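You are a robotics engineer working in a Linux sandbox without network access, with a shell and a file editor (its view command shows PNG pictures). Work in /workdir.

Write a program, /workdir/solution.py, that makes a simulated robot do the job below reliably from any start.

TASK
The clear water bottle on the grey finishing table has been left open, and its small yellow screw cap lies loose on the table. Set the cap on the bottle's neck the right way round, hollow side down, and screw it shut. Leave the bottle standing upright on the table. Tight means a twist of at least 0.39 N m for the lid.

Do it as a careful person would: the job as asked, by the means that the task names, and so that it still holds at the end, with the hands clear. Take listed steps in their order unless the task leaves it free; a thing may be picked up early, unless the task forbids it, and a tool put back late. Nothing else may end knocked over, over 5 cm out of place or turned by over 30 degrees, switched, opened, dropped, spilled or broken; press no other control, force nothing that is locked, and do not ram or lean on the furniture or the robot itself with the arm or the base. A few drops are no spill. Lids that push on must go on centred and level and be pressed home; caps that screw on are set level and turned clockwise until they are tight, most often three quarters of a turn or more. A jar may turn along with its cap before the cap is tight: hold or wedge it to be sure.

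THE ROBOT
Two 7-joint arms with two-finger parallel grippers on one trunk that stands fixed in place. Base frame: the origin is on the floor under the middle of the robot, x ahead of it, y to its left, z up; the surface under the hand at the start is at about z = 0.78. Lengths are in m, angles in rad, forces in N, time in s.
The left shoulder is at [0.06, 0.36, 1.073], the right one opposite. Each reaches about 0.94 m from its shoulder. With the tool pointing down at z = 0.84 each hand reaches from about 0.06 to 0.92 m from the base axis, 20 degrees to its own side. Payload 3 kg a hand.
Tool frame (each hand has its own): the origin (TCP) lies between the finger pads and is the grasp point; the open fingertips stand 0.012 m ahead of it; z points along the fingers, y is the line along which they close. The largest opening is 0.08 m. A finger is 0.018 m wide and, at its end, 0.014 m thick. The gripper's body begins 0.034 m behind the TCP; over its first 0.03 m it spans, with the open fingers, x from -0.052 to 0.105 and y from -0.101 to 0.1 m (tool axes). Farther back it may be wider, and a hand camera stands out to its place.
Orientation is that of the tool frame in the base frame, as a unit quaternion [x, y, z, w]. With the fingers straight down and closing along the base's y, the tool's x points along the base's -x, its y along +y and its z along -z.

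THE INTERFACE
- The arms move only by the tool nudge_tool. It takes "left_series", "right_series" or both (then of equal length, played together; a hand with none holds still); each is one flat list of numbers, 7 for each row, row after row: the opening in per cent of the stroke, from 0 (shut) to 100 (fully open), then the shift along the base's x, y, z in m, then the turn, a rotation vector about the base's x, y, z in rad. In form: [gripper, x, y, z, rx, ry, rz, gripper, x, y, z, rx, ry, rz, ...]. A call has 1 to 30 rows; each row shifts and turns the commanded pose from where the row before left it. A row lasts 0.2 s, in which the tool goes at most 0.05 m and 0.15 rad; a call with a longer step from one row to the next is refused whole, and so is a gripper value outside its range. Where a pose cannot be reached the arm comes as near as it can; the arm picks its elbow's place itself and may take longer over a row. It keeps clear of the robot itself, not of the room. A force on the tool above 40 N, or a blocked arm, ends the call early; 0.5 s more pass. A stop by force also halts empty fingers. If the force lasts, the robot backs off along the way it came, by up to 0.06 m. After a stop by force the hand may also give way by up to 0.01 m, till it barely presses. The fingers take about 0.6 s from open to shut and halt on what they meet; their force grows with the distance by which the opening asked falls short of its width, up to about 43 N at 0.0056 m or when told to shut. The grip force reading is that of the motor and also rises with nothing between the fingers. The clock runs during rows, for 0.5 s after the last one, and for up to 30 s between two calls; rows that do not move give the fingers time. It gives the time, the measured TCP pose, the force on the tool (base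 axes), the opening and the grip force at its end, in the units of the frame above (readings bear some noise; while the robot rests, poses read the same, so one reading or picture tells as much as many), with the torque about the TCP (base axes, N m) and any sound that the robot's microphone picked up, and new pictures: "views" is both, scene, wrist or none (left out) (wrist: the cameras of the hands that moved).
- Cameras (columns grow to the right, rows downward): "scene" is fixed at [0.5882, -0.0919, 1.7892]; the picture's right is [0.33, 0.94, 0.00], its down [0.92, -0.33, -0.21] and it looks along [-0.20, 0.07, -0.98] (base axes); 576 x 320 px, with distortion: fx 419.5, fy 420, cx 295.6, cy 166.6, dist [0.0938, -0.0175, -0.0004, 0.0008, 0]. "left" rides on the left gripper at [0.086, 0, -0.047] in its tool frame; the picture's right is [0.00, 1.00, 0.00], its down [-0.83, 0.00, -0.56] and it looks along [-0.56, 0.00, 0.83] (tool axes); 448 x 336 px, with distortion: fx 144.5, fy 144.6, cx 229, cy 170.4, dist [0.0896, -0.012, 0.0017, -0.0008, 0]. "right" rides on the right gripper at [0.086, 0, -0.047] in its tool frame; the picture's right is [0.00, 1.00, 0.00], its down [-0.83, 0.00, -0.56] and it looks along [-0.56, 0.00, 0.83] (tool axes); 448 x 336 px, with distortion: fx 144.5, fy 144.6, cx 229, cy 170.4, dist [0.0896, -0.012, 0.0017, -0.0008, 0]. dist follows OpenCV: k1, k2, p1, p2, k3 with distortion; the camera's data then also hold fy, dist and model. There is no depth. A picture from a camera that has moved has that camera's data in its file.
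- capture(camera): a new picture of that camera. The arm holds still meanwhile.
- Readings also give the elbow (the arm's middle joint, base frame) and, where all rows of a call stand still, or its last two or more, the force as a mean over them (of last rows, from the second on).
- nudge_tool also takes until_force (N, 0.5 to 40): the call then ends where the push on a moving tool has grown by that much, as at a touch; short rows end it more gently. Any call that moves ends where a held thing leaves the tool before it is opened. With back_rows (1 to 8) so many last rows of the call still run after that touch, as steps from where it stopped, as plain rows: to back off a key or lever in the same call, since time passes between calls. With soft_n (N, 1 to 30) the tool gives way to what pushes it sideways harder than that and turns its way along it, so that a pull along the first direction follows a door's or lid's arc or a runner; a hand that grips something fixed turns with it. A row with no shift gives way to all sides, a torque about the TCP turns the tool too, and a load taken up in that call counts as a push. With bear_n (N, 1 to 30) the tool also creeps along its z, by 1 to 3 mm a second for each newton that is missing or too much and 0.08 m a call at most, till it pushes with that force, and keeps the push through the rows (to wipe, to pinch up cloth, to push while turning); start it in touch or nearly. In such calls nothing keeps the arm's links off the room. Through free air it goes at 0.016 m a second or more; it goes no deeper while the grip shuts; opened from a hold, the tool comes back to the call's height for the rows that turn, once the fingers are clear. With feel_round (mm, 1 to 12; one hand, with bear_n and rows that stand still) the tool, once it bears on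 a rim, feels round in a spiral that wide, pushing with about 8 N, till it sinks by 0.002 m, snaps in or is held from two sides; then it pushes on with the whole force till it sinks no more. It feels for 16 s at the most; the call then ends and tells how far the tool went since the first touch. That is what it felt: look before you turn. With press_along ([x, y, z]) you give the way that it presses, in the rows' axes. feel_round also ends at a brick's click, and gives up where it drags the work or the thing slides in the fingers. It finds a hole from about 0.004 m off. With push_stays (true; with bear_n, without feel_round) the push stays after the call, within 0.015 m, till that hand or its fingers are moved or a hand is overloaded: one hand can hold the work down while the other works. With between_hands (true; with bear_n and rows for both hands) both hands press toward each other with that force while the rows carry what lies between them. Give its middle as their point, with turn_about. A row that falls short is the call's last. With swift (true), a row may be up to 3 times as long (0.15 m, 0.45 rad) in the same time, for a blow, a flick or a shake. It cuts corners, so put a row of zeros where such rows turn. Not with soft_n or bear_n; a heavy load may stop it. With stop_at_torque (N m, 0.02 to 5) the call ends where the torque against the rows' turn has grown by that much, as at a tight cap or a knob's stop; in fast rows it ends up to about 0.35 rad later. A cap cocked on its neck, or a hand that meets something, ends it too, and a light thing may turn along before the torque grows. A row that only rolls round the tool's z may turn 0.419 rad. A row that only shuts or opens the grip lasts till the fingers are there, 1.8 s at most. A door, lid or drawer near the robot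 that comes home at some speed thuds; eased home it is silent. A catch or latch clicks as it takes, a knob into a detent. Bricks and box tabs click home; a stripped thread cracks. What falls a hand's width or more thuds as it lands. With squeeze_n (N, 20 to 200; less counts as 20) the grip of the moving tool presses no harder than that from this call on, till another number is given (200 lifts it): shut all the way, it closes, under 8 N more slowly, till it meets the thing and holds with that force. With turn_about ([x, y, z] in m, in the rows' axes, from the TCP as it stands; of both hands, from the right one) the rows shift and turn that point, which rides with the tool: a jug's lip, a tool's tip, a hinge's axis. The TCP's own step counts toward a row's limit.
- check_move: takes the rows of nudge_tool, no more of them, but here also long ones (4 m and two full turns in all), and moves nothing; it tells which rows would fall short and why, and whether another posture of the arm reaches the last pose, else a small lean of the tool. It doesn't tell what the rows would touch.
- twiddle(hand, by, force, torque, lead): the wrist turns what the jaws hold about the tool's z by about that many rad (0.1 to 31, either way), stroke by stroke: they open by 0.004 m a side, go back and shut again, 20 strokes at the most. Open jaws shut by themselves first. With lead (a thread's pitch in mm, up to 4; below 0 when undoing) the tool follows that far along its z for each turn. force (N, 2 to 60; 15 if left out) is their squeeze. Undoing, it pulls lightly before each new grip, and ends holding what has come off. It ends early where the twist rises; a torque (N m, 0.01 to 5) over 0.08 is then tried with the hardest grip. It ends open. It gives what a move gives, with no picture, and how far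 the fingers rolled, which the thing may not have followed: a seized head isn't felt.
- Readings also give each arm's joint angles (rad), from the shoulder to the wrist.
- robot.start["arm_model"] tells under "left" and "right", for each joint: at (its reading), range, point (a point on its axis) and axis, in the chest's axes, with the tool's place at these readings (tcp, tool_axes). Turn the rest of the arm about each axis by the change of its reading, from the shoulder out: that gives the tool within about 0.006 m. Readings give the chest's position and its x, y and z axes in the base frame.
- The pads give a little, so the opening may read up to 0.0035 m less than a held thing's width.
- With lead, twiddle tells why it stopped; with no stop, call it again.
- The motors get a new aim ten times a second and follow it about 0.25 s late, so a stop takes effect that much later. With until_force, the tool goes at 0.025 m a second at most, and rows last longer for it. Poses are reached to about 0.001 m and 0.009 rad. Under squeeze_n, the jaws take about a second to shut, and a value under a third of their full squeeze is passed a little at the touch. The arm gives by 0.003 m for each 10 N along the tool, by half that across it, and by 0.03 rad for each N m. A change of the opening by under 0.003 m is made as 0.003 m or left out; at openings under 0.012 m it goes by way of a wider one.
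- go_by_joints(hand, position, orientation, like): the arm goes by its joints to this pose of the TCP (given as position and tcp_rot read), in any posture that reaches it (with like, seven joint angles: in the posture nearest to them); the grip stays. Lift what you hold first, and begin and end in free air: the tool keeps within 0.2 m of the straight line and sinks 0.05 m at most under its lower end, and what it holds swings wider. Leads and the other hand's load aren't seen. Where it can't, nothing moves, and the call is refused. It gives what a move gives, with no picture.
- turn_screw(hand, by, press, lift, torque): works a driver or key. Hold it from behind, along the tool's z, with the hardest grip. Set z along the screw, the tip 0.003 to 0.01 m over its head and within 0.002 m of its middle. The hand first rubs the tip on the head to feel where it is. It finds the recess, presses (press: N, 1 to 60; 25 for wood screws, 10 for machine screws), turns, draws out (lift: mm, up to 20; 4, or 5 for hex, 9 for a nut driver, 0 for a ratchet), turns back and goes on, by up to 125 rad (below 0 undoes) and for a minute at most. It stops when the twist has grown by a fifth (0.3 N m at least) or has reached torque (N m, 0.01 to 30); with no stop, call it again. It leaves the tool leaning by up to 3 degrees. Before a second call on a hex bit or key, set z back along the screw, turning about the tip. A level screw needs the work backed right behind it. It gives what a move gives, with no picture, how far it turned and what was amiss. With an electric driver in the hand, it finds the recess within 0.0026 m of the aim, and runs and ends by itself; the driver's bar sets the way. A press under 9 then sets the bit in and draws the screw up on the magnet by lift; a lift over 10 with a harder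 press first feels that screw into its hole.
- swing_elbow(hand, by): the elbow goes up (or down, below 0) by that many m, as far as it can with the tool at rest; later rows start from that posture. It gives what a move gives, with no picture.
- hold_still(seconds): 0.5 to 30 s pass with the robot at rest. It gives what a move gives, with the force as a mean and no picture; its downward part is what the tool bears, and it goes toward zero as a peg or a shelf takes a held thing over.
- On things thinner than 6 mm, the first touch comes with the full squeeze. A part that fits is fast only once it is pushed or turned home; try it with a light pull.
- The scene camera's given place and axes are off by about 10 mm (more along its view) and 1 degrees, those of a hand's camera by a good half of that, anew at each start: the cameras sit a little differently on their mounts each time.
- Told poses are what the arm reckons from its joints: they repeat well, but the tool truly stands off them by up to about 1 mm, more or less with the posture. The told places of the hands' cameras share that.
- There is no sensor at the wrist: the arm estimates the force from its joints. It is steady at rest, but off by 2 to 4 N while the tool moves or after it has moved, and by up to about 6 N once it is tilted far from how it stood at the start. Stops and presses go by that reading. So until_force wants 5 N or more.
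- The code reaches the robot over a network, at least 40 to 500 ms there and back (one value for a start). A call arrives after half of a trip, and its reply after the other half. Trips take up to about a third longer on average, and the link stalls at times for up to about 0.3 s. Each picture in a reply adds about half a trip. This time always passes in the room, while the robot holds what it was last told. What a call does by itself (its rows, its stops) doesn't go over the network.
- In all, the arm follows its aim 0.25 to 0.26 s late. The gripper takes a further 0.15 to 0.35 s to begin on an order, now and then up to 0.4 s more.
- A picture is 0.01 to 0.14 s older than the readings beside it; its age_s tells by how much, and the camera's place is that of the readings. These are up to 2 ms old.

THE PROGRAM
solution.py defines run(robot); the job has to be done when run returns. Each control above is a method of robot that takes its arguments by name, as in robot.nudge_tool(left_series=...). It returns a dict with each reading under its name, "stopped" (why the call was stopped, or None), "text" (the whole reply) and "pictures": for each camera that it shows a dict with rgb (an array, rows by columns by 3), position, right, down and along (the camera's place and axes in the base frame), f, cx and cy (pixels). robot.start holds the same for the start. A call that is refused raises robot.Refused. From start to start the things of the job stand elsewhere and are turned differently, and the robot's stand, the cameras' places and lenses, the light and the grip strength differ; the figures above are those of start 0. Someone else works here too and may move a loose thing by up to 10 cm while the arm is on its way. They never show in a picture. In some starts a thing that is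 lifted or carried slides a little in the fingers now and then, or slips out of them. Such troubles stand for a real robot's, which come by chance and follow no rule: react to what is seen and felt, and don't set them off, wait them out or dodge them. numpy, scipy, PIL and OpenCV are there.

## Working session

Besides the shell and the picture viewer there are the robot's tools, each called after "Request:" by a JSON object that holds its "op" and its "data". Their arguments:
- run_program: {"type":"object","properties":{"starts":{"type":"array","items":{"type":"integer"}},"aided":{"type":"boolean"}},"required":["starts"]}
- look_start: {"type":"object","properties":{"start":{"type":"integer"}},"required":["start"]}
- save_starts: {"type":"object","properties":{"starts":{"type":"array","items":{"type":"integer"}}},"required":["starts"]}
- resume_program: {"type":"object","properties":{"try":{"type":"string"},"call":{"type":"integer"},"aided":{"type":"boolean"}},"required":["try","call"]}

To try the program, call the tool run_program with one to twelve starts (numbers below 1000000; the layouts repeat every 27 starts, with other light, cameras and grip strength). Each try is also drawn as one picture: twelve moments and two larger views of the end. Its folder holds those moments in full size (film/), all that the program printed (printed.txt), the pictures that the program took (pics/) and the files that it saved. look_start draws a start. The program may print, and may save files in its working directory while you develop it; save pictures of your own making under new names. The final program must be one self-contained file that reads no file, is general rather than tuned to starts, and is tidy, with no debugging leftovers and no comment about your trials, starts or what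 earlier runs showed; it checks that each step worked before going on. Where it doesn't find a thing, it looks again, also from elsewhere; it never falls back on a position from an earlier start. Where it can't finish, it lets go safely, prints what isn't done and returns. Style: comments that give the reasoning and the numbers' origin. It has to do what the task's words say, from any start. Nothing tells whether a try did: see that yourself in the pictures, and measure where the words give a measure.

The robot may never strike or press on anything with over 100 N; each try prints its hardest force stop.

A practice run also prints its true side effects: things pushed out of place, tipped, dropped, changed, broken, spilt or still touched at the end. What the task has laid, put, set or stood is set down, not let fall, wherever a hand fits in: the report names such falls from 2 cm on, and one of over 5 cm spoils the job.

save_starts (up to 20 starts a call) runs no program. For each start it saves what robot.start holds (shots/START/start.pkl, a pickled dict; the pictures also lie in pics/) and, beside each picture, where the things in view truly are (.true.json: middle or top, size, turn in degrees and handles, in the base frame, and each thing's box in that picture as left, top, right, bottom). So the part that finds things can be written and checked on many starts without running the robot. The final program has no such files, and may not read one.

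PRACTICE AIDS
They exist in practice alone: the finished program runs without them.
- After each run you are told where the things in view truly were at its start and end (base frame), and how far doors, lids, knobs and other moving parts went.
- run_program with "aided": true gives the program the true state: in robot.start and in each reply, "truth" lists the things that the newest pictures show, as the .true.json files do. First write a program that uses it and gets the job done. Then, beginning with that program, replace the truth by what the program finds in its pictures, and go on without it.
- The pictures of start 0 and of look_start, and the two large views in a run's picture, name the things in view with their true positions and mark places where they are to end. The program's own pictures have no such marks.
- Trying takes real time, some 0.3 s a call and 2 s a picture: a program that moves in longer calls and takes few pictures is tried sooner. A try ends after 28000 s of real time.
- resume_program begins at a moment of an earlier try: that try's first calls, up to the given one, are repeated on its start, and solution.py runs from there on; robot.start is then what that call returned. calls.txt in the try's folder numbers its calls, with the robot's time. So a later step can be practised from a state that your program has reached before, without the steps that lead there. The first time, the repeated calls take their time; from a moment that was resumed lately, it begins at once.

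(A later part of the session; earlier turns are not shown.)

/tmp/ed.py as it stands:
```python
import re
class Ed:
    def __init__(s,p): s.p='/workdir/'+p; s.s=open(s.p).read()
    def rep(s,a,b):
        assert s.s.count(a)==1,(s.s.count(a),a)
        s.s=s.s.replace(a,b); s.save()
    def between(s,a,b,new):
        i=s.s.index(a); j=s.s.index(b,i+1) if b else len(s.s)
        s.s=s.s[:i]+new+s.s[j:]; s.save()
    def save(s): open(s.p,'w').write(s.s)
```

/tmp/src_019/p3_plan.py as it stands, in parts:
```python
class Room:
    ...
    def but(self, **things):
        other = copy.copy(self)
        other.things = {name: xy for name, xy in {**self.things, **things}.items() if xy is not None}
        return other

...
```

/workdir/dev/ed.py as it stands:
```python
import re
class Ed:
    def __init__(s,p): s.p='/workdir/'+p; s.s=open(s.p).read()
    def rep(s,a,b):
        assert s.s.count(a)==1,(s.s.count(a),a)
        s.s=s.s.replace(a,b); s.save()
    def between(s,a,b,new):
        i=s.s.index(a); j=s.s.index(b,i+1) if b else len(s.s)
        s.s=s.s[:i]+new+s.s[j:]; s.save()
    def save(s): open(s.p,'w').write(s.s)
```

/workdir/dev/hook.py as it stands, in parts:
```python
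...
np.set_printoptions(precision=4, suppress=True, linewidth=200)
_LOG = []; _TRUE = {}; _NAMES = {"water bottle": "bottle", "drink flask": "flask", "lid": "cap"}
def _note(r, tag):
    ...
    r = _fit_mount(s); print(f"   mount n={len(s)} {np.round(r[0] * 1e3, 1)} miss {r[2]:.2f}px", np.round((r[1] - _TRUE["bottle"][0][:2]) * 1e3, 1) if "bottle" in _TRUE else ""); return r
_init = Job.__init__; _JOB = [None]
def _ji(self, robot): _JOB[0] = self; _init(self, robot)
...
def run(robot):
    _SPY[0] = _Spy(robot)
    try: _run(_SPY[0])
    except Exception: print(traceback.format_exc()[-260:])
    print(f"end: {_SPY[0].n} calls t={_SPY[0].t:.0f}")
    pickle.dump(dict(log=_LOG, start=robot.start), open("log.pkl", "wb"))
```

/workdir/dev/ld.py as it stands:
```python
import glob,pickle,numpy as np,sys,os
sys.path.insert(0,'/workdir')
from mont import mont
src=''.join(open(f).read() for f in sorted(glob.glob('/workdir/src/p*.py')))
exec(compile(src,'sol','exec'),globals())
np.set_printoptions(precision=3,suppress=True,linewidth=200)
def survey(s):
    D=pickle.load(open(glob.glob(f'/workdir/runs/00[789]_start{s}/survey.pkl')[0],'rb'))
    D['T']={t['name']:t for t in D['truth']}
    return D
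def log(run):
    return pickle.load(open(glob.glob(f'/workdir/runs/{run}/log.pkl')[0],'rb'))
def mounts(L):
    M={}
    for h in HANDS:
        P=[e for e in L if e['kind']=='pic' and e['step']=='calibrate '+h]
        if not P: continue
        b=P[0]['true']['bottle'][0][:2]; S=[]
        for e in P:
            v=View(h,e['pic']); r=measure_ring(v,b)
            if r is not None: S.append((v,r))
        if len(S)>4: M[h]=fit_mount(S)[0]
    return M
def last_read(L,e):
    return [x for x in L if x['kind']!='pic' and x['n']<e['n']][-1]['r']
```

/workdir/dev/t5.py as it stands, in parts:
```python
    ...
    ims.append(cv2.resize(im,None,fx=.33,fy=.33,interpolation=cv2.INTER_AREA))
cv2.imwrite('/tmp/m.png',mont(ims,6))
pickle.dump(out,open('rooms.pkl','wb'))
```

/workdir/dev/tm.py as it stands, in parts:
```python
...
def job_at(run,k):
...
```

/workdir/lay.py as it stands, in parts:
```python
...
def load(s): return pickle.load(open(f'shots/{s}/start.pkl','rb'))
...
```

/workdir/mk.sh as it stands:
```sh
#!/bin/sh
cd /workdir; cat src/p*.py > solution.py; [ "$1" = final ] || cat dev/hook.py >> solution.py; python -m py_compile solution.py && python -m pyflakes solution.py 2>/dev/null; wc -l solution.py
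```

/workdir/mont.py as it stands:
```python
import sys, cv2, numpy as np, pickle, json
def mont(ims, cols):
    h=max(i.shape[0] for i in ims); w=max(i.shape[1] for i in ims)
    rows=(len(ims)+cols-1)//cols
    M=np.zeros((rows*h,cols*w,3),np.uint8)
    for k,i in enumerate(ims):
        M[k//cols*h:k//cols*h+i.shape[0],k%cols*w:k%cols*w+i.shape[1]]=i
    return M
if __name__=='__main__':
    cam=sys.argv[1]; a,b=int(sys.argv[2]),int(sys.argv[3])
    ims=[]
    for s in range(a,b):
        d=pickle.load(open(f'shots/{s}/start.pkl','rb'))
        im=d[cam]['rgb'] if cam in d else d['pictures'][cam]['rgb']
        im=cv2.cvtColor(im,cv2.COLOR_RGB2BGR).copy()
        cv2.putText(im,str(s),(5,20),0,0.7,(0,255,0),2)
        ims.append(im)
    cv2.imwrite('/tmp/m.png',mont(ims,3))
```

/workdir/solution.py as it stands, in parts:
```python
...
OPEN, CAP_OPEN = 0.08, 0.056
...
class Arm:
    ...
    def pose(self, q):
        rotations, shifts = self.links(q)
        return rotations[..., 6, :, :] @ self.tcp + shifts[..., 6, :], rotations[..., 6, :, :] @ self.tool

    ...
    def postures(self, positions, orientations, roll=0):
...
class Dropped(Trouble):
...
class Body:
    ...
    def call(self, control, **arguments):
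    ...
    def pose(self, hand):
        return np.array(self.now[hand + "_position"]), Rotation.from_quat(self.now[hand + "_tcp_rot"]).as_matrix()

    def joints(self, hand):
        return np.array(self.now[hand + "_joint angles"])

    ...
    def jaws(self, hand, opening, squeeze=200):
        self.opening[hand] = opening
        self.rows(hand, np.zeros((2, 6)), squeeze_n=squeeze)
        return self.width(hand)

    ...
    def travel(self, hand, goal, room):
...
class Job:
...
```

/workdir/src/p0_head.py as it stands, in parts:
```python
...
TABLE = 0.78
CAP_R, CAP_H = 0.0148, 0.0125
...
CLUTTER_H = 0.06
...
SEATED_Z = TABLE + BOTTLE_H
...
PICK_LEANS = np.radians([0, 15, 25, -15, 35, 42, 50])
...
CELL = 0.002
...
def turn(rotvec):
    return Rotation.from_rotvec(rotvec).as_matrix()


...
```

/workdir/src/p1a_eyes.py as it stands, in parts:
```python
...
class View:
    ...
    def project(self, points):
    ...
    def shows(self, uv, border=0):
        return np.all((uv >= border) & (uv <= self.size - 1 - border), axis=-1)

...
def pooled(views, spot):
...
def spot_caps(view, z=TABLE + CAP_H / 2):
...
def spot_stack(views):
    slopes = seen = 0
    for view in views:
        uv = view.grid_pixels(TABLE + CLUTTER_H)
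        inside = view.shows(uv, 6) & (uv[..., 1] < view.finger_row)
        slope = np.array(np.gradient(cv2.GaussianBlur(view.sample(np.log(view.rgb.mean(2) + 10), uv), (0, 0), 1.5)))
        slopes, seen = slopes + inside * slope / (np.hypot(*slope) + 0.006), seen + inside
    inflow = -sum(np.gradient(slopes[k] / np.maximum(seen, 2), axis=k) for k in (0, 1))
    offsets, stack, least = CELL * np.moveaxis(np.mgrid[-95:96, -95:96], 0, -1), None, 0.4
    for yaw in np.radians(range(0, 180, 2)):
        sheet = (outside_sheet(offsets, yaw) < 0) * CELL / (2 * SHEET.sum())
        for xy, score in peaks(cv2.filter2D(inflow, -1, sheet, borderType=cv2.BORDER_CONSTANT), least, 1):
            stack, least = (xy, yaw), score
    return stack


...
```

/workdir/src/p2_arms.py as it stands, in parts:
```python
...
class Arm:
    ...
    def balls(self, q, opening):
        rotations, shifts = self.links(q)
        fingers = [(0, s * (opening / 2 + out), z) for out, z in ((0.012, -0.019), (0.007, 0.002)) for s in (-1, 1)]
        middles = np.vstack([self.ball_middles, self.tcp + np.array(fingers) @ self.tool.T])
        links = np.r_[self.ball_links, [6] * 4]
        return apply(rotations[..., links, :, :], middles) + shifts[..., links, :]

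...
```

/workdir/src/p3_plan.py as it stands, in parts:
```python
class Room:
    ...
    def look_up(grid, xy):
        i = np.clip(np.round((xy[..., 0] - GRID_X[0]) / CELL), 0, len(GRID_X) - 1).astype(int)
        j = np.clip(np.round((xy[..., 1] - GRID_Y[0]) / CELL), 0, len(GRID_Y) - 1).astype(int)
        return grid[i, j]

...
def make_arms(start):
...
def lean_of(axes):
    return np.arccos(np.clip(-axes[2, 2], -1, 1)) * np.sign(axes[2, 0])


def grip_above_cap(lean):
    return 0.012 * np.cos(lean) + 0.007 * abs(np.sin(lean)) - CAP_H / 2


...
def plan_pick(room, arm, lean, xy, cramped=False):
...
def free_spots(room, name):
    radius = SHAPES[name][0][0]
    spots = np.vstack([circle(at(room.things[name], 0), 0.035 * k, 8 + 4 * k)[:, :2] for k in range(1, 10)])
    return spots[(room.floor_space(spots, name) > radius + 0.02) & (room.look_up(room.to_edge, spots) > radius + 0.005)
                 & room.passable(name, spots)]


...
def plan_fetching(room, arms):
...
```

```bash
cd /workdir/dev && export OMP_NUM_THREADS=1 OPENBLAS_NUM_THREADS=1 && sed -i 's/0, -1), None, 0.4$/0, -1), None, 0.33/' ../src/p1a_eyes.py && grep -n "None, 0.33" ../src/p1a_eyes.py && cat > t21.py <<'E'
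from ld import *
import time
RM=pickle.load(open('rooms.pkl','rb'))
def f(p): return '%s %2.0fmm l%2.0f'%(p.hand[0],p.clearance*1e3,np.degrees(lean_of(p.axes)))
for s,d in list(RM.items())[int(sys.argv[1])::2]:
    if s in(3,25): continue
    room=Room(d['clutter'],d['table'],d['th']); A=make_arms(d['start']); rng=np.random.default_rng(s); th=d['th']; out=[]
    inside=CELL*ndimage.distance_transform_edt(d['clutter'])
    for mode in 'near','near','path','path','touch','top':
        for k in range(20000):
            xy=th['cap']+.035*rng.normal(size=2) if mode=='near' else th['cap']+rng.uniform()*(th['bottle']-th['cap'])+.06*rng.normal(size=2)
            c=room.look_up(room.to_clutter,xy)
            if min(np.linalg.norm(xy-th[n]) for n in('bottle','flask'))<.053 or room.look_up(room.to_edge,xy)<.01: continue
            if dict(near=c>.008,path=c>.008,touch=.005<c<.01,top=room.look_up(inside,xy)>.02)[mode]: break
        r=room.but(cap=xy); r.under_cap=TABLE+CLUTTER_H*(mode=='top'); t0=time.time()
        p=plan_fetching(r,A)
        reach=min(np.linalg.norm(xy-a.shoulder[:2]) for a in A.values())
        out.append(mode+':'+('+'.join(k[0] for k in p.paths) if p else 'NO %s r%.2f c%.3f'%(np.round(xy,2),reach,c))+('(%.0fs)'%(time.time()-t0) if time.time()-t0>15 else ''))
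    print(s,' '.join(out),flush=True)
E
(timeout 560 python t21.py 0 > /tmp/a.txt & timeout 560 python t21.py 1 > /tmp/b.txt; wait); cat /tmp/a.txt /tmp/b.txt | sort -n
```

```text
153:    offsets, stack, least = CELL * np.moveaxis(np.mgrid[-95:96, -95:96], 0, -1), None, 0.33
0 near:p near:p path:b+p path:p touch:p top:p
1 near:p near:p path:p path:p touch:p top:p
2 near:p near:p path:p path:b+p touch:NO [ 0.84 -0.03] r0.85 c0.006 top:b+p
4 near:p near:p path:p path:p touch:b+p top:p
5 near:p near:p path:p path:p touch:b+p top:p
6 near:p near:p path:p path:p touch:p top:p
7 near:p near:p path:p path:p touch:p top:p
8 near:f+p near:f+p path:f+p path:f+p touch:NO [0.87 0.01] r0.88 c0.008 top:NO [ 0.92 -0.01] r0.93 c0.000
9 near:p near:p path:b+p path:b+p touch:NO [ 0.89 -0.02] r0.90 c0.006 top:b+p
10 near:p near:p path:f+p path:f+p touch:f+p top:p
11 near:p near:p path:p path:p touch:NO [0.82 0.02] r0.83 c0.006 top:p
12 near:p near:p path:p path:p touch:f+p top:p
13 near:p near:p path:p path:p touch:p top:p
14 near:p near:p path:b+p path:b+p touch:p top:p
15 near:p near:p path:b+p path:f+p touch:b+p top:p
16 near:f+p near:f+p path:b+p path:b+p touch:b+p top:p
17 near:p near:p path:f+p path:f+p touch:p top:p
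18 near:p near:p path:p path:b+p touch:b+p top:p
19 near:p near:p path:p path:p touch:p top:p
20 near:p near:b+p path:b+p path:b+p touch:b+p top:p
21 near:p near:p path:p path:p touch:p top:p
22 near:p near:p path:f+p path:p touch:NO [ 0.92 -0.03] r0.92 c0.006 top:b+p
23 near:p near:f+p path:p path:p touch:p top:p
24 near:f+p near:p path:p path:b+p touch:b+p top:NO [ 0.96 -0.15] r0.92 c0.000
26 near:f+p near:p path:b+p path:p touch:p top:p
```

```bash
cd /workdir/dev && python - <<'E'
from ed import Ed
e=Ed('dev/hook.py')
e.rep("_LOG = [];","""import builtins as _b
_DETAIL = []
def print(*a):
    s = " ".join(str(x) for x in a); _DETAIL.append(s)
    if s.startswith("> "):
        w = s.split("] ")[1].replace("left ", "L").replace("right ", "R").replace("mm lean ", "/").strip()
        if not w.startswith("calib"): _b.print(w, end="; ")
    elif not s.startswith("   "): _b.print(s)
_LOG = [];""")
e.rep("""    print(f"end: {_SPY[0].n} calls t={_SPY[0].t:.0f}")
""","""    print("end:", {n: (t[0].tolist(), t[1]) for n, t in _TRUE.items() if n == "cap"}, [d.strip() for d in _DETAIL if "stroke" in d][-2:])
    open("detail.txt", "w").write("\\n".join(_DETAIL) + "\\n")
""")
e.rep("_init = Job.__init__","""_survey = Job.survey
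def _sv(self):
    _survey(self)
    if self.surveys > 1: print("saw cap", self.room.things.get("cap"), self.room.under_cap, "true", _TRUE.get("cap", ())[:2])
Job.survey = _sv
_init = Job.__init__""")
E
cat > drop.py <<'E'

# practice only: let the cap go once on its way to the bottle
_seat = Job.seat_cap; _ONCE = []
def _seat_drop(self, path):
    if _ONCE: return _seat(self, path)
    _ONCE.append(1); body = self.body; q = body.joints(path.hand)
    share = np.random.default_rng(int(abs(q[0]) * 1e4)).uniform(0.1, 0.75)
    body.travel(path.hand, q + share * (path.postures[-1] - q), self.room)
    print("TEST DROP at", body.pose(path.hand)[0])
    body.jaws(path.hand, CAP_OPEN); body.call("hold_still", seconds=2)
    raise Dropped("test")
Job.seat_cap = _seat_drop
E
cd .. && ./mk.sh && cat dev/drop.py >> solution.py
```

```text
1495 solution.py
```

Request:
{"op": "run_program", "data": {"starts": [117,118,119,120,121,122,123,124,125,126,127,128], "aided": true}}

```text
start 117: the program ran to its end; ended at 674 s after 329 calls; force stops 0; side effects: water bottle/cap on the floor; picture: runs/020_start117/film.png
truly, at the start (base frame, m): water bottle middle [0.707, -0.202, 0.909], turned 118.0 degrees; drink flask middle [0.688, 0.044, 0.906], turned -176.0 degrees
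truly, at the end (base frame, m): water bottle middle [0.707, -0.202, 0.909], turned 118.0 degrees; drink flask middle [0.69, 0.043, 0.906], turned -176.0 degrees; statement stack middle [0.965, -0.173, 0.825], turned -172.0 degrees
survey; pick_cap L26/50; TEST DROP at [ 0.8096 -0.0143  1.0996]
Trouble: test.
survey; saw cap [ 0.7902 -0.0352] 0.78 true (array([ 0.792, -0.035,  0.786]), 180)
carry flask L123/0; pick_cap R41/35; turn_over R93/-66 L43/90; lay_cap L51/0; Trouble: what was held has left the fingers.
survey; saw cap None 1.03175 true (array([0.65 , 0.089, 1.158]), 91)
Trouble: the cap is nowhere to be seen.
survey; saw cap None 1.03175 true (array([0.65 , 0.089, 1.158]), 91)
carry bottle R136/0; Trouble: the bottle is not where it was.
survey; saw cap None 0.78 true (array([0.65 , 0.089, 1.158]), 91)
Trouble: the cap is nowhere to be seen.
survey; saw cap None 1.03175 true (array([0.65 , 0.089, 1.158]), 91)
Trouble: the cap is nowhere to be seen.
survey; saw cap None 1.03175 true (array([0.65 , 0.089, 1.158]), 91)
carry bottle R135/0; Trouble: the bottle is not where it was.
survey; saw cap None 1.03175 true (array([0.65 , 0.089, 1.158]), 91)
Trouble: the cap is nowhere to be seen.
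survey; saw cap None 1.03175 true (array([0.65 , 0.089, 1.158]), 91)
carry flask L131/0; Not done: the cap is not on the bottle.
end: {'cap': ([0.65, 0.089, 1.158], 91)} []

start 118: the program ran to its end; ended at 348 s after 206 calls; force stops 0; side effects: none; picture: runs/020_start118/film.png
truly, at the start (base frame, m): water bottle middle [0.673, -0.13, 0.909], turned -120.0 degrees; drink flask middle [0.597, 0.095, 0.906], turned -140.0 degrees
truly, at the end (base frame, m): water bottle middle [0.673, -0.13, 0.909], turned -122.0 degrees
survey; pick_cap L45/35; TEST DROP at [0.7608 0.0605 1.1248]
Trouble: test.
survey; saw cap [0.7598 0.0628] 0.78 true (array([0.761, 0.062, 0.786]), 0)
carry flask L117/0; pick_cap L37/42; seat_cap L103/42; screw R43/-90 L112/20; Done: the bottle is screwed shut.
end: {'cap': ([0.673, -0.13, 1.035], 0)} ['stroke 272 True False', 'stroke 294 False True']

start 119: the program ran to its end; ended at 480 s after 268 calls; force stops 0; side effects: none; picture: runs/020_start119/film.png
truly, at the start (base frame, m): water bottle middle [0.839, -0.155, 0.909], turned 2.0 degrees; drink flask middle [0.468, -0.202, 0.906], turned -94.0 degrees; statement stack middle [0.692, 0.144, 0.825], turned -90.0 degrees; statement stack middle [0.692, 0.144, 0.795], turned -94.0 degrees
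truly, at the end (base frame, m): water bottle middle [0.806, -0.171, 0.909], turned 1.0 degrees
survey; pick_cap R53/25; TEST DROP at [ 0.6922 -0.016   1.1437]
Trouble: test.
survey; saw cap [ 0.7039 -0.0189] 0.78 true (array([ 0.702, -0.019,  0.786]), 180)
carry bottle R162/20; pick_cap R38/-15; turn_over R43/79 L90/90; lay_cap L56/0; pick_cap R49/15; seat_cap R115/15; screw L45/-90 R112/20; Done: the bottle is screwed shut.
end: {'cap': ([0.806, -0.171, 1.035], 0)} ['stroke 251 True False', 'stroke 281 False True']

start 120: the program ran to its end; ended at 254 s after 152 calls; force stops 0; side effects: none; picture: runs/020_start120/film.png
truly, at the start (base frame, m): water bottle middle [0.855, -0.043, 0.909], turned 91.0 degrees; drink flask middle [0.639, 0.233, 0.906], turned -141.0 degrees; lid middle [0.795, 0.31, 0.786], turned -141.0 degrees
truly, at the end (base frame, m): water bottle middle [0.822, -0.044, 0.909], turned 92.0 degrees; drink flask middle [0.639, 0.233, 0.906], turned -141.0 degrees
survey; carry bottle L122/40; pick_cap L37/42; Trouble: what was held has left the fingers.
survey; saw cap [1.0109 0.3839] 0.78 true (array([1.009, 0.383, 0.786]), 0)
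Trouble: no clear way to do the job was found.
survey; saw cap [1.0088 0.3828] 0.78 true (array([1.009, 0.383, 0.786]), 0)
Trouble: no clear way to do the job was found.
survey; saw cap [1.0104 0.3846] 0.78 true (array([1.009, 0.383, 0.786]), 0)
Trouble: no clear way to do the job was found.
survey; saw cap [1.01   0.3836] 0.78 true (array([1.009, 0.383, 0.786]), 0)
Trouble: no clear way to do the job was found.
Not done: the cap is not on the bottle.
end: {'cap': ([1.009, 0.383, 0.786], 0)} []

start 121: the program ran to its end; ended at 322 s after 226 calls; force stops 0; side effects: water bottle/cap is still touched; picture: runs/020_start121/film.png
truly, at the start (base frame, m): water bottle middle [0.69, 0.188, 0.909], turned 79.0 degrees; drink flask middle [0.475, 0.456, 0.906], turned -134.0 degrees; lid middle [0.582, 0.589, 0.786], turned -134.0 degrees
truly, at the end (base frame, m): water bottle middle [0.69, 0.188, 0.909], turned 79.0 degrees; lid middle [0.66, -0.211, 1.196], turned -80.0 degrees; drink flask middle [0.475, 0.456, 0.906], turned -134.0 degrees
survey; pick_cap L44/15; Trouble: what was held has left the fingers.
survey; saw cap [0.6253 0.5982] 0.78 true (array([0.625, 0.598, 0.786]), 180)
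pick_cap L37/0; turn_over L97/90 R36/90; Trouble: there is no room to lay the cap down.
survey; saw cap None 0.78 true (array([ 0.661, -0.21 ,  1.199]), 1)
Trouble: there is no room to lay the cap down.
survey; saw cap None 0.78 true (array([ 0.66 , -0.21 ,  1.198]), 1)
Trouble: there is no room to lay the cap down.
survey; saw cap None 0.78 true (array([ 0.66 , -0.21 ,  1.198]), 1)
Trouble: there is no room to lay the cap down.
survey; saw cap None 0.78 true (array([ 0.66 , -0.211,  1.199]), 1)
Trouble: there is no room to lay the cap down.
survey; saw cap None 0.78 true (array([ 0.661, -0.21 ,  1.198]), 0)
Trouble: there is no room to lay the cap down.
survey; saw cap None 0.78 true (array([ 0.66 , -0.21 ,  1.196]), 0)
Trouble: there is no room to lay the cap down.
survey; saw cap None 0.78 true (array([ 0.66 , -0.211,  1.196]), 0)
Trouble: there is no room to lay the cap down.
Not done: the cap is not on the bottle.
end: {'cap': ([0.66, -0.211, 1.196], 0)} []

start 122: the program ran to its end; ended at 368 s after 221 calls; force stops 0; side effects: none; picture: runs/020_start122/film.png
truly, at the start (base frame, m): water bottle middle [0.761, -0.095, 0.909], turned 145.0 degrees; drink flask middle [0.559, 0.133, 0.906], turned -129.0 degrees
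truly, at the end (base frame, m): water bottle middle [0.762, -0.096, 0.909], turned 145.0 degrees
survey; pick_cap L45/35; TEST DROP at [0.7425 0.1691 1.1156]
Trouble: test.
survey; saw cap [0.7894 0.2449] 0.78 true (array([0.788, 0.245, 0.786]), 180)
pick_cap L45/35; turn_over L45/-55 R38/-90; seat_cap R102/0; screw L48/-90 R88/0; Done: the bottle is screwed shut.
end: {'cap': ([0.762, -0.096, 1.035], 0)} ['stroke 256 True False', 'stroke 275 False True']

start 123: the program ran to its end; ended at 207 s after 130 calls; force stops 0; side effects: none; picture: runs/020_start123/film.png
truly, at the start (base frame, m): water bottle middle [0.787, -0.191, 0.909], turned 16.0 degrees; drink flask middle [0.614, -0.257, 0.906], turned -84.0 degrees
truly, at the end (base frame, m): water bottle middle [0.787, -0.191, 0.909], turned 16.0 degrees; drink flask middle [0.614, -0.257, 0.906], turned -84.0 degrees; lid middle [0.682, -0.111, 0.786], turned 178.0 degrees; statement stack middle [0.73, 0.016, 0.825], turned -80.0 degrees
survey; pick_cap R56/0; TEST DROP at [ 0.6389 -0.1485  1.157 ]
Trouble: test.
survey; saw cap [ 0.6804 -0.113 ] 0.78 true (array([ 0.682, -0.111,  0.786]), 0)
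Trouble: no clear way to do the job was found.
survey; saw cap [ 0.6835 -0.1118] 0.78 true (array([ 0.682, -0.111,  0.786]), 0)
Trouble: no clear way to do the job was found.
survey; saw cap [ 0.6818 -0.1113] 0.78 true (array([ 0.682, -0.111,  0.786]), 0)
Trouble: no clear way to do the job was found.
survey; saw cap [ 0.6829 -0.1099] 0.78 true (array([ 0.682, -0.111,  0.786]), 0)
Trouble: no clear way to do the job was found.
Not done: the cap is not on the bottle.
end: {'cap': ([0.682, -0.111, 0.786], 0)} []

start 124: the program ran to its end; ended at 405 s after 206 calls; force stops 0; side effects: none; picture: runs/020_start124/film.png
truly, at the start (base frame, m): water bottle middle [0.601, -0.101, 0.909], turned -31.0 degrees; drink flask middle [0.664, 0.127, 0.906], turned 178.0 degrees
truly, at the end (base frame, m): water bottle middle [0.6, -0.099, 0.909], turned -32.0 degrees; drink flask middle [0.662, 0.124, 0.906], turned 177.0 degrees; lid middle [0.6, -0.099, 1.035], turned -100.0 degrees
survey; carry flask L125/40; pick_cap L51/25; TEST DROP at [ 0.6967 -0.0568  1.1593]
Trouble: test.
survey; saw cap [ 0.6933 -0.0423] 0.78 true (array([ 0.695, -0.042,  0.786]), 0)
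pick_cap L32/35; seat_cap L110/35; screw R43/-90 L117/0; carry flask L111/40; Done: the bottle is screwed shut.
end: {'cap': ([0.6, -0.099, 1.035], 0)} ['stroke 262 True False', 'stroke 272 False True']

start 125: the program ran to its end; ended at 594 s after 280 calls; force stops 0; side effects: none; picture: runs/020_start125/film.png
truly, at the start (base frame, m): water bottle middle [0.819, -0.171, 0.909], turned -154.0 degrees; drink flask middle [0.713, 0.013, 0.906], turned -129.0 degrees; lid middle [0.715, 0.231, 0.786], turned -129.0 degrees
truly, at the end (base frame, m): water bottle middle [0.818, -0.169, 0.909], turned -153.0 degrees; drink flask middle [0.714, 0.013, 0.906], turned -129.0 degrees; lid middle [0.747, 0.103, 0.796], turned 33.0 degrees; statement stack middle [0.966, 0.142, 0.825], turned -125.0 degrees; statement stack middle [0.966, 0.142, 0.795], turned -129.0 degrees
survey; carry bottle R51/20; pick_cap L45/35; TEST DROP at [0.7477 0.1031 1.1291]
Trouble: test.
survey; saw cap [0.7523 0.101 ] 0.78 true (array([0.747, 0.103, 0.796]), 90)
carry flask L52/0; pick_cap R33/25; Trouble: the cap is not where it was.
survey; saw cap [0.751  0.1043] 0.78 true (array([0.747, 0.103, 0.796]), 90)
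pick_cap R33/25; Trouble: the cap is not where it was.
survey; saw cap [0.7511 0.1063] 0.78 true (array([0.747, 0.103, 0.796]), 90)
pick_cap R30/25; Trouble: the cap is not where it was.
survey; saw cap [0.7504 0.1049] 0.78 true (array([0.747, 0.103, 0.796]), 90)
pick_cap R31/25; Trouble: the cap is not where it was.
survey; saw cap [0.7517 0.1047] 0.78 true (array([0.747, 0.103, 0.796]), 90)
carry bottle R89/20; carry flask L146/0; Not done: the cap is not on the bottle.
end: {'cap': ([0.747, 0.103, 0.796], 90)} []

start 126: the program ran to its end; ended at 831 s after 506 calls; force stops 0; side effects: none; picture: runs/020_start126/film.png
truly, at the start (base frame, m): water bottle middle [0.763, 0.016, 0.909], turned 179.0 degrees; statement stack middle [0.696, 0.2, 0.825], turned -87.0 degrees
truly, at the end (base frame, m): water bottle middle [0.762, 0.017, 0.909], turned 168.0 degrees; lid middle [0.762, 0.017, 1.035], turned -14.0 degrees; statement stack middle [0.696, 0.2, 0.825], turned -87.0 degrees; statement stack middle [0.696, 0.2, 0.795], turned -91.0 degrees; mobile phone middle [1.063, -0.015, 0.784], turned 9.0 degrees
survey; pick_cap R50/25; Trouble: what was held has left the fingers.
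survey; saw cap [0.5092 0.1557] 0.78 true (array([0.509, 0.156, 0.786]), 180)
pick_cap R33/25; turn_over R120/-90 L72/90; lay_cap L50/0; pick_cap L51/25; Trouble: what was held has left the fingers.
survey; saw cap [0.7665 0.0739] 0.78 true (array([0.766, 0.074, 0.786]), 180)
carry bottle R131/40; pick_cap R34/35; turn_over R139/-66 L91/90; Trouble: what was held has left the fingers.
survey; saw cap [0.7305 0.0119] 0.78 true (array([0.736, 0.025, 1.07 ]), 169)
carry bottle R168/20; pick_cap R37/0; turn_over R78/90 L68/90; lay_cap L56/0; Trouble: what was held has left the fingers.
survey; saw cap [ 0.5933 -0.0573] 0.78 true (array([ 0.593, -0.058,  0.786]), 0)
pick_cap R50/0; Trouble: what was held has left the fingers.
survey; saw cap [0.7265 0.0071] 0.78 true (array([0.726, 0.007, 0.787]), 179)
pick_cap R36/0; turn_over R76/90 L68/90; lay_cap L51/0; pick_cap R52/0; seat_cap R114/0; screw L42/-90 R117/0; carry bottle R194/20; Done: the bottle is screwed shut.
end: {'cap': ([0.762, 0.017, 1.035], 0)} ['stroke 298 True False', 'stroke 337 False True']

start 127: the program ran to its end; ended at 291 s after 181 calls; force stops 0; side effects: none; picture: runs/020_start127/film.png
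truly, at the start (base frame, m): water bottle middle [0.605, -0.158, 0.909], turned -62.0 degrees; drink flask middle [0.353, -0.079, 0.906], turned -92.0 degrees
truly, at the end (base frame, m): water bottle middle [0.603, -0.156, 0.909], turned -63.0 degrees
survey; pick_cap L51/0; TEST DROP at [ 0.4966 -0.0112  1.1499]
Trouble: test.
survey; saw cap [ 0.5034 -0.0027] 0.78 true (array([ 0.503, -0.003,  0.786]), 0)
pick_cap L35/15; seat_cap L115/15; screw L47/-90 R117/0; Done: the bottle is screwed shut.
end: {'cap': ([0.603, -0.156, 1.035], 0)} ['stroke 259 True False', 'stroke 283 False True']

start 128: the program ran to its end; ended at 430 s after 221 calls; force stops 1, the hardest at 40 N; side effects: none; picture: runs/020_start128/film.png
truly, at the start (base frame, m): water bottle middle [0.425, 0.01, 0.909], turned -14.0 degrees; statement stack middle [0.675, 0.201, 0.825], turned -85.0 degrees; drink flask middle [0.309, -0.064, 0.906], turned -89.0 degrees; statement stack middle [0.675, 0.201, 0.795], turned -89.0 degrees
truly, at the end (base frame, m): water bottle middle [0.439, -0.022, 0.909], turned -14.0 degrees
survey; carry bottle L47/0; pick_cap L43/25; TEST DROP at [0.4243 0.0894 1.1266]
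Trouble: test.
survey; saw cap [0.3719 0.1181] 0.78 true (array([0.372, 0.119, 0.786]), 180)
pick_cap L50/0; turn_over L66/90 R71/90; seat_cap R57/0; screw R45/-90 L47/0; Done: the bottle is screwed shut.
end: {'cap': ([0.439, -0.022, 1.035], 0)} ['stroke 254 True False', 'stroke 293 False True']
```

```bash
cd /workdir/dev && grep -n -B4 -A3 "stopped" ../runs/020_start128/detail.txt | cut -c1-200; grep -n "force" ../runs/020_start128/calls.txt | cut -c1-200 | head -20;  grep "stroke\|twists" ../runs/020_start12[68]/detail.txt | cut -c1-160; python - <<'E'
from ld import *
for e in log('020_start128')['log']:
    if e['kind']!='pic':
        r=e['r']
        if r['stopped']: print(e['n'],e['step'],r['stopped'][:170],np.round(r['left_force']),np.round(r['right_force']))
E
```

```text
../runs/020_start126/detail.txt:   stroke 137 False False
../runs/020_start126/detail.txt:   stroke 256 True False
../runs/020_start126/detail.txt:   twists [0.27 0.35 0.42 0.47 0.57 0.54 0.43 0.4  0.39 0.43 0.34 0.33 0.54 0.49]
../runs/020_start126/detail.txt:   stroke 295 False False
../runs/020_start126/detail.txt:   stroke 298 True False
../runs/020_start126/detail.txt:   twists [0.4  0.41 0.46 0.57 0.63 0.53 0.45 0.51 0.67 0.59 0.58 0.53 0.51 0.51]
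../runs/020_start126/detail.txt:   stroke 337 False True
../runs/020_start126/detail.txt:end: {'cap': ([0.762, 0.017, 1.035], 0)} ['stroke 298 True False', 'stroke 337 False True']
../runs/020_start128/detail.txt:   stroke 137 False False
../runs/020_start128/detail.txt:   stroke 254 True False
../runs/020_start128/detail.txt:   twists [0.42 0.47 0.48 0.6  0.56 0.56 0.48 0.44 0.48 0.38 0.41 0.43 0.62 0.59]
../runs/020_start128/detail.txt:   stroke 293 False True
../runs/020_start128/detail.txt:end: {'cap': ([0.439, -0.022, 1.035], 0)} ['stroke 254 True False', 'stroke 293 False True']
64 carry bottle left 47mm lean 0 stopped in row 18 (left hand): the force on the tool changed by as much as was asked; the commanded pose now lies on the row's line, as far along as the tool got [ 2.  1. -6.] [-1. -0. -2.]
79 pick_cap left 43mm lean 25 stopped in row 5 (left hand): the force on the tool changed by as much as was asked; the commanded pose now lies on the row's line, as far along as the tool got [0. 2. 1.] [-1.  0.  0.]
113 pick_cap left 50mm lean 0 stopped in row 6 (left hand): the force on the tool passed its limit at 40 N (the readings are from after the stop); the commanded pose is now the measured one [ 1.  1. -0.] [-0.  1. -0.]
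147 seat_cap right 57mm lean 0 stopped in row 10 (right hand): the force on the tool changed by as much as was asked; the commanded pose now lies on the row's line, as far along as the tool got [ 0.  2. -1.] [-0.  0.  0.]
151 seat_cap right 57mm lean 0 stopped in row 11 (right hand): the force on the tool changed by as much as was asked; the commanded pose now lies on the row's line, as far along as the tool got [ 1.  1. -0.] [-1. -0.  1.]
154 seat_cap right 57mm lean 0 stopped in row 4 (right hand): the force on the tool changed by as much as was asked; the commanded pose now lies on the row's line, as far along as the tool got [1. 1. 0.] [-0.  0.  0.]
184 screw right 45mm lean -90 left 47mm lean 0 stopped in row 27 (left hand): the torque grew by the amount asked; the commanded pose is now the measured one [1. 0. 1.] [2. 2. 0.]
```

```bash
cd /workdir/dev && cat > tc.py <<'E'
# zoomed crops of the cap in pictures of a step: RUN:prefix:from:to
from ld import *
from PIL import Image
ims=[]
for a in sys.argv[1:]:
    run,step,n0,n1=a.split(':')
    for e in log(run)['log']:
        if e['kind']=='pic' and e['step'].startswith(step) and int(n0)<=e['n']<=int(n1) and e['cam']!='scene':
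            v=View(e['cam'],e['pic']); uv=v.project(e['true']['cap'][0])
            if v.shows(uv):
                im=cv2.resize(cv2.getRectSubPix(np.ascontiguousarray(np.asarray(e['pic']['rgb'])[...,:3]),(80,80),tuple(map(float,np.round(uv)))),None,fx=2.5,fy=2.5,interpolation=cv2.INTER_CUBIC)
                cv2.putText(im,str(e['n']),(3,14),0,.5,(255,0,0),1); ims.append(im)
Image.fromarray(mont(ims[:21],7)).save('/tmp/m.png')
E
python tc.py 020_start125:pick:120:300 020_start125:survey:100:125
```

```text
(no output)
```

View /tmp/m.png

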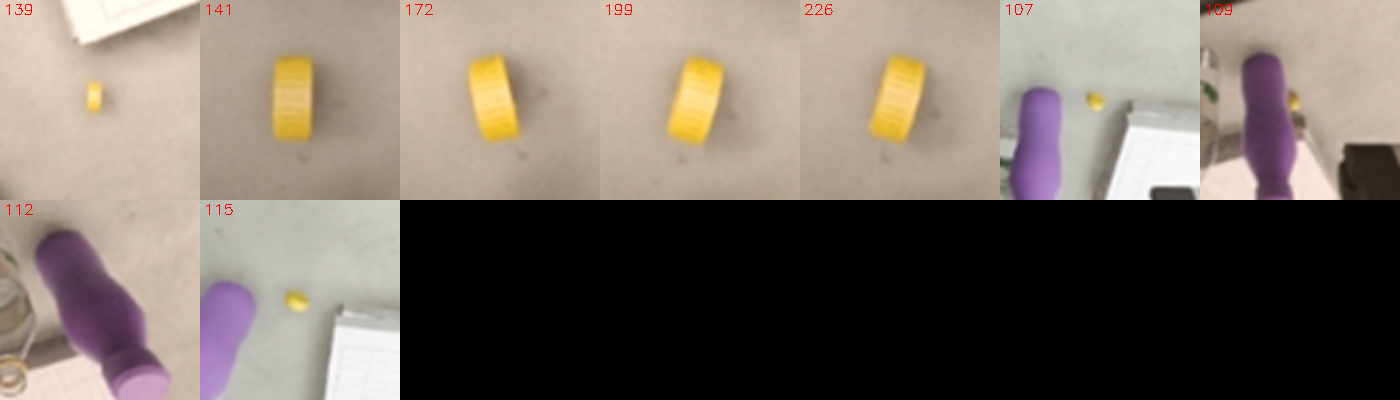

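```bash
cd /workdir/dev
cat > t22.py <<'E'
from ld import *
RM=pickle.load(open('rooms.pkl','rb'))
for run in sys.argv[1:]:
    d=RM[int(run.split('start')[1])%27]; room=Room(d['clutter'],d['table'],{}); out=[]; last=None
    for e in log(run)['log']:
        if e['kind']=='pic' or e['step'].startswith('screw'): continue
        r=e['r']; A=e['args']; h=A.get('hand') or ('left' if 'left_series' in A else 'right')
        if abs(r[h+'_width']-.0308)<.001:
            p=np.array(r[h+'_position']); edge=room.look_up(room.to_edge,p[:2])-room.look_up(room.to_table,p[:2])
            s=e['step'].split()[0][:4]
            if s!=last: out.append('|'+s); last=s
            w='%.0f/%.0f'%(edge*100,(p[2]-TABLE)*100)
            if w!=out[-1]: out.append(w)
    print(run,' '.join(out))
E
python t22.py 020_start117 020_start119 020_start121 020_start122 020_start126 020_start128 018_start103 019_start106 019_start107 019_start112 019_start114| cut -c1-700
```

```text
020_start117 |pick 22/2 22/3 19/6 19/33 23/32 26/32 25/32 23/2 23/3 21/7 21/33 |turn 18/30 15/33 14/40 15/38 14/38 10/38
020_start119 |pick 21/1 21/3 20/8 19/33 30/34 24/36 24/1 24/3 23/8 23/33 |turn 18/30 16/31 12/34 11/29 9/23 14/22 15/22 25/22 |lay_ 17/23 15/23 14/26 15/33 15/8 15/3 15/1 |pick 15/1 15/3 16/8 16/33 |seat 16/37 11/39 11/33 9/29 9/27 10/27
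020_start121 |pick 22/1 22/3 24/1 24/3 24/8 24/33 |turn 23/27 26/26 22/30 19/38 15/38 14/38 7/38 |surv -5/44 -21/44 -38/44 -29/45 -21/42 -29/45 -38/44 -29/45 -21/42 -29/45 -38/44 -29/45 -21/42 -29/45 -38/44 -29/45 -21/42 -29/45 -38/44 -29/45 -21/42 -29/45 -38/44 -29/45 -21/42 -29/45 -38/44 -29/45 -21/42
020_start122 |pick 24/2 24/3 21/7 21/33 24/33 27/34 26/2 26/3 23/7 23/33 |turn 25/31 27/30 28/28 26/27 23/26 21/25 16/22 15/22 5/22 |seat 12/41 10/39 7/36 1/39 8/33 8/28 8/27 8/28 8/26 8/27 8/26
020_start126 |pick 21/2 21/3 20/7 28/2 28/3 26/7 26/33 |turn 22/21 14/17 8/22 13/22 14/22 24/22 |lay_ 21/18 21/15 18/17 16/22 14/33 14/8 14/3 14/1 |pick 14/1 14/3 16/7 16/33 27/2 27/3 24/7 24/33 |turn 22/30 |pick 21/1 21/3 21/8 17/33 |turn 15/24 13/22 8/22 14/22 24/22 |lay_ 18/23 16/25 14/33 |pick 13/1 13/3 14/8 20/1 20/3 20/8 17/33 |turn 14/24 13/22 8/22 14/22 24/22 |lay_ 18/22 16/25 14/33 14/8 14/3 14/1 |pick 15/1 14/3 14/8 14/33 |seat 9/36 2/39 5/33 5/29 5/27 4/27 5/26 |carr 4/25 4/28 21/28 21/25
020_start128 |pick 18/2 18/3 17/7 17/33 17/35 14/1 14/3 14/8 14/33 |turn 17/31 28/26 24/24 21/22 15/22 5/22 |seat 9/28 15/31 15/39 15/33 16/28 16/27 16/28 16/26 15/27 15/26
018_start103 |pick 22/2 22/4 20/7 17/33 |seat 20/33 22/34 |pick 22/1 22/3 20/7 20/1 20/3 19/8 16/1 17/3 17/8 11/33 |turn 11/34 13/37 16/39 12/38 11/38 2/38 |lay_ -1/37 -5/30 2/29 18/30 5/33 10/8 10/3 10/1 |pick 10/1 10/3 10/8 10/33 |seat 8/39 8/33 8/29 8/27 8/26 |carr 8/25 8/28 16/28 16/25
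019_start106 |pick 21/2 21/3 19/7 19/33 |seat 24/33 25/33 22/34 18/35 14/36 10/36 6/37 2/38 2/32 3/29 3/27
019_start107 |pick 19/1 19/3 19/8 19/33 |seat 18/36 4/39 3/33 3/29 3/27 4/27 4/26
019_start112 |pick 21/1 21/3 21/8 21/33 |seat 25/38 20/39 17/33 18/29 18/27 17/27 17/26
019_start114 |pick 24/1 24/3 22/6 22/33 |seat 29/31 33/30 31/31 27/32 24/33 19/35 13/38 13/32 15/29 15/27 14/27
```

```bash
cd /workdir/dev && export OMP_NUM_THREADS=1 && python - <<'E'
from tm import *
for run,ks in ('020_start117',(2,3,6)),('019_start116',(1,)),('020_start125',(1,2,3)):
    for k in ks:
        J,G=job_at(run,k)
        print(run,k,len(J.views),[round(pooled(J.views,lambda v:spot_caps(v,z)).score,2) for z in (TABLE+CAP_H/2,TABLE+.066,SEATED_Z)],round(pooled(J.views,spot_rings).score,2))
J,G=job_at('020_start123',1); room=J.room; A=J.body.arms
for gone in {},{'flask':None},{'bottle':None},{'flask':None,'bottle':None}:
    print(gone,[(a.hand[0],round(np.degrees(l)),round(p.clearance*1e3)) for a in A.values() for l in PICK_LEANS for p in [plan_pick(room.but(**gone),a,l,room.things['cap'],True)] if p])
print(room.look_up(room.to_clutter,room.things['cap']),len(free_spots(room,'flask')),len(free_spots(room,'bottle')))
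# hand-to-hand gap by leans
arm=A['left']
def tb(op): return (arm.balls(arm.rest,op)[arm.hand_from:]-arm.tcp)@arm.tool
r=arm.radii[arm.hand_from:]
for gl in PICK_LEANS:
    row=[]
    for tl in PICK_LEANS:
        g=tb(.056)@turn([0,gl,0]).T-[0,0,grip_above_cap(gl)]
        F=turn([0,np.pi,0])@turn([0,0,np.pi/2]); t=tb(.044)@(F@turn([0,tl,0])).T+[0,0,.002]
        d=np.linalg.norm(g[:,None]-t,axis=-1)-r[:,None]-r; d[-4:,-4:]=1
        row.append(round(d.min()*1e3))
    print(round(np.degrees(gl)),row)
E
```

```text
020_start117 2 9 [np.float64(0.09), 0, np.float64(0.21)] 0.48
020_start117 3 9 [np.float64(0.09), np.float64(0.12), np.float64(0.33)] 0.44
020_start117 6 9 [np.float64(0.13), np.float64(0.14), np.float64(0.32)] 0.44
019_start116 1 5 [0, np.float64(0.15), np.float64(0.98)] 0.03
020_start125 1 5 [np.float64(1.06), np.float64(0.55), np.float64(0.25)] 0.22
020_start125 2 5 [np.float64(1.38), np.float64(0.52), np.float64(0.2)] 0.3
020_start125 3 5 [np.float64(1.01), np.float64(0.49), np.float64(0.3)] 0.33
{} []
{'flask': None} []
{'bottle': None} []
{'flask': None, 'bottle': None} [('r', 25, 21)]
0.0028284271247461905 88 55
0 [34, 28, 23, 28, 16, 12, 7]
15 [29, 29, 24, 29, 18, 14, 9]
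25 [24, 24, 24, 24, 18, 14, 9]
-15 [29, 29, 24, 29, 18, 14, 9]
35 [19, 19, 19, 19, 19, 14, 9]
42 [15, 15, 15, 15, 15, 14, 9]
50 [10, 11, 11, 11, 11, 11, 9]
```

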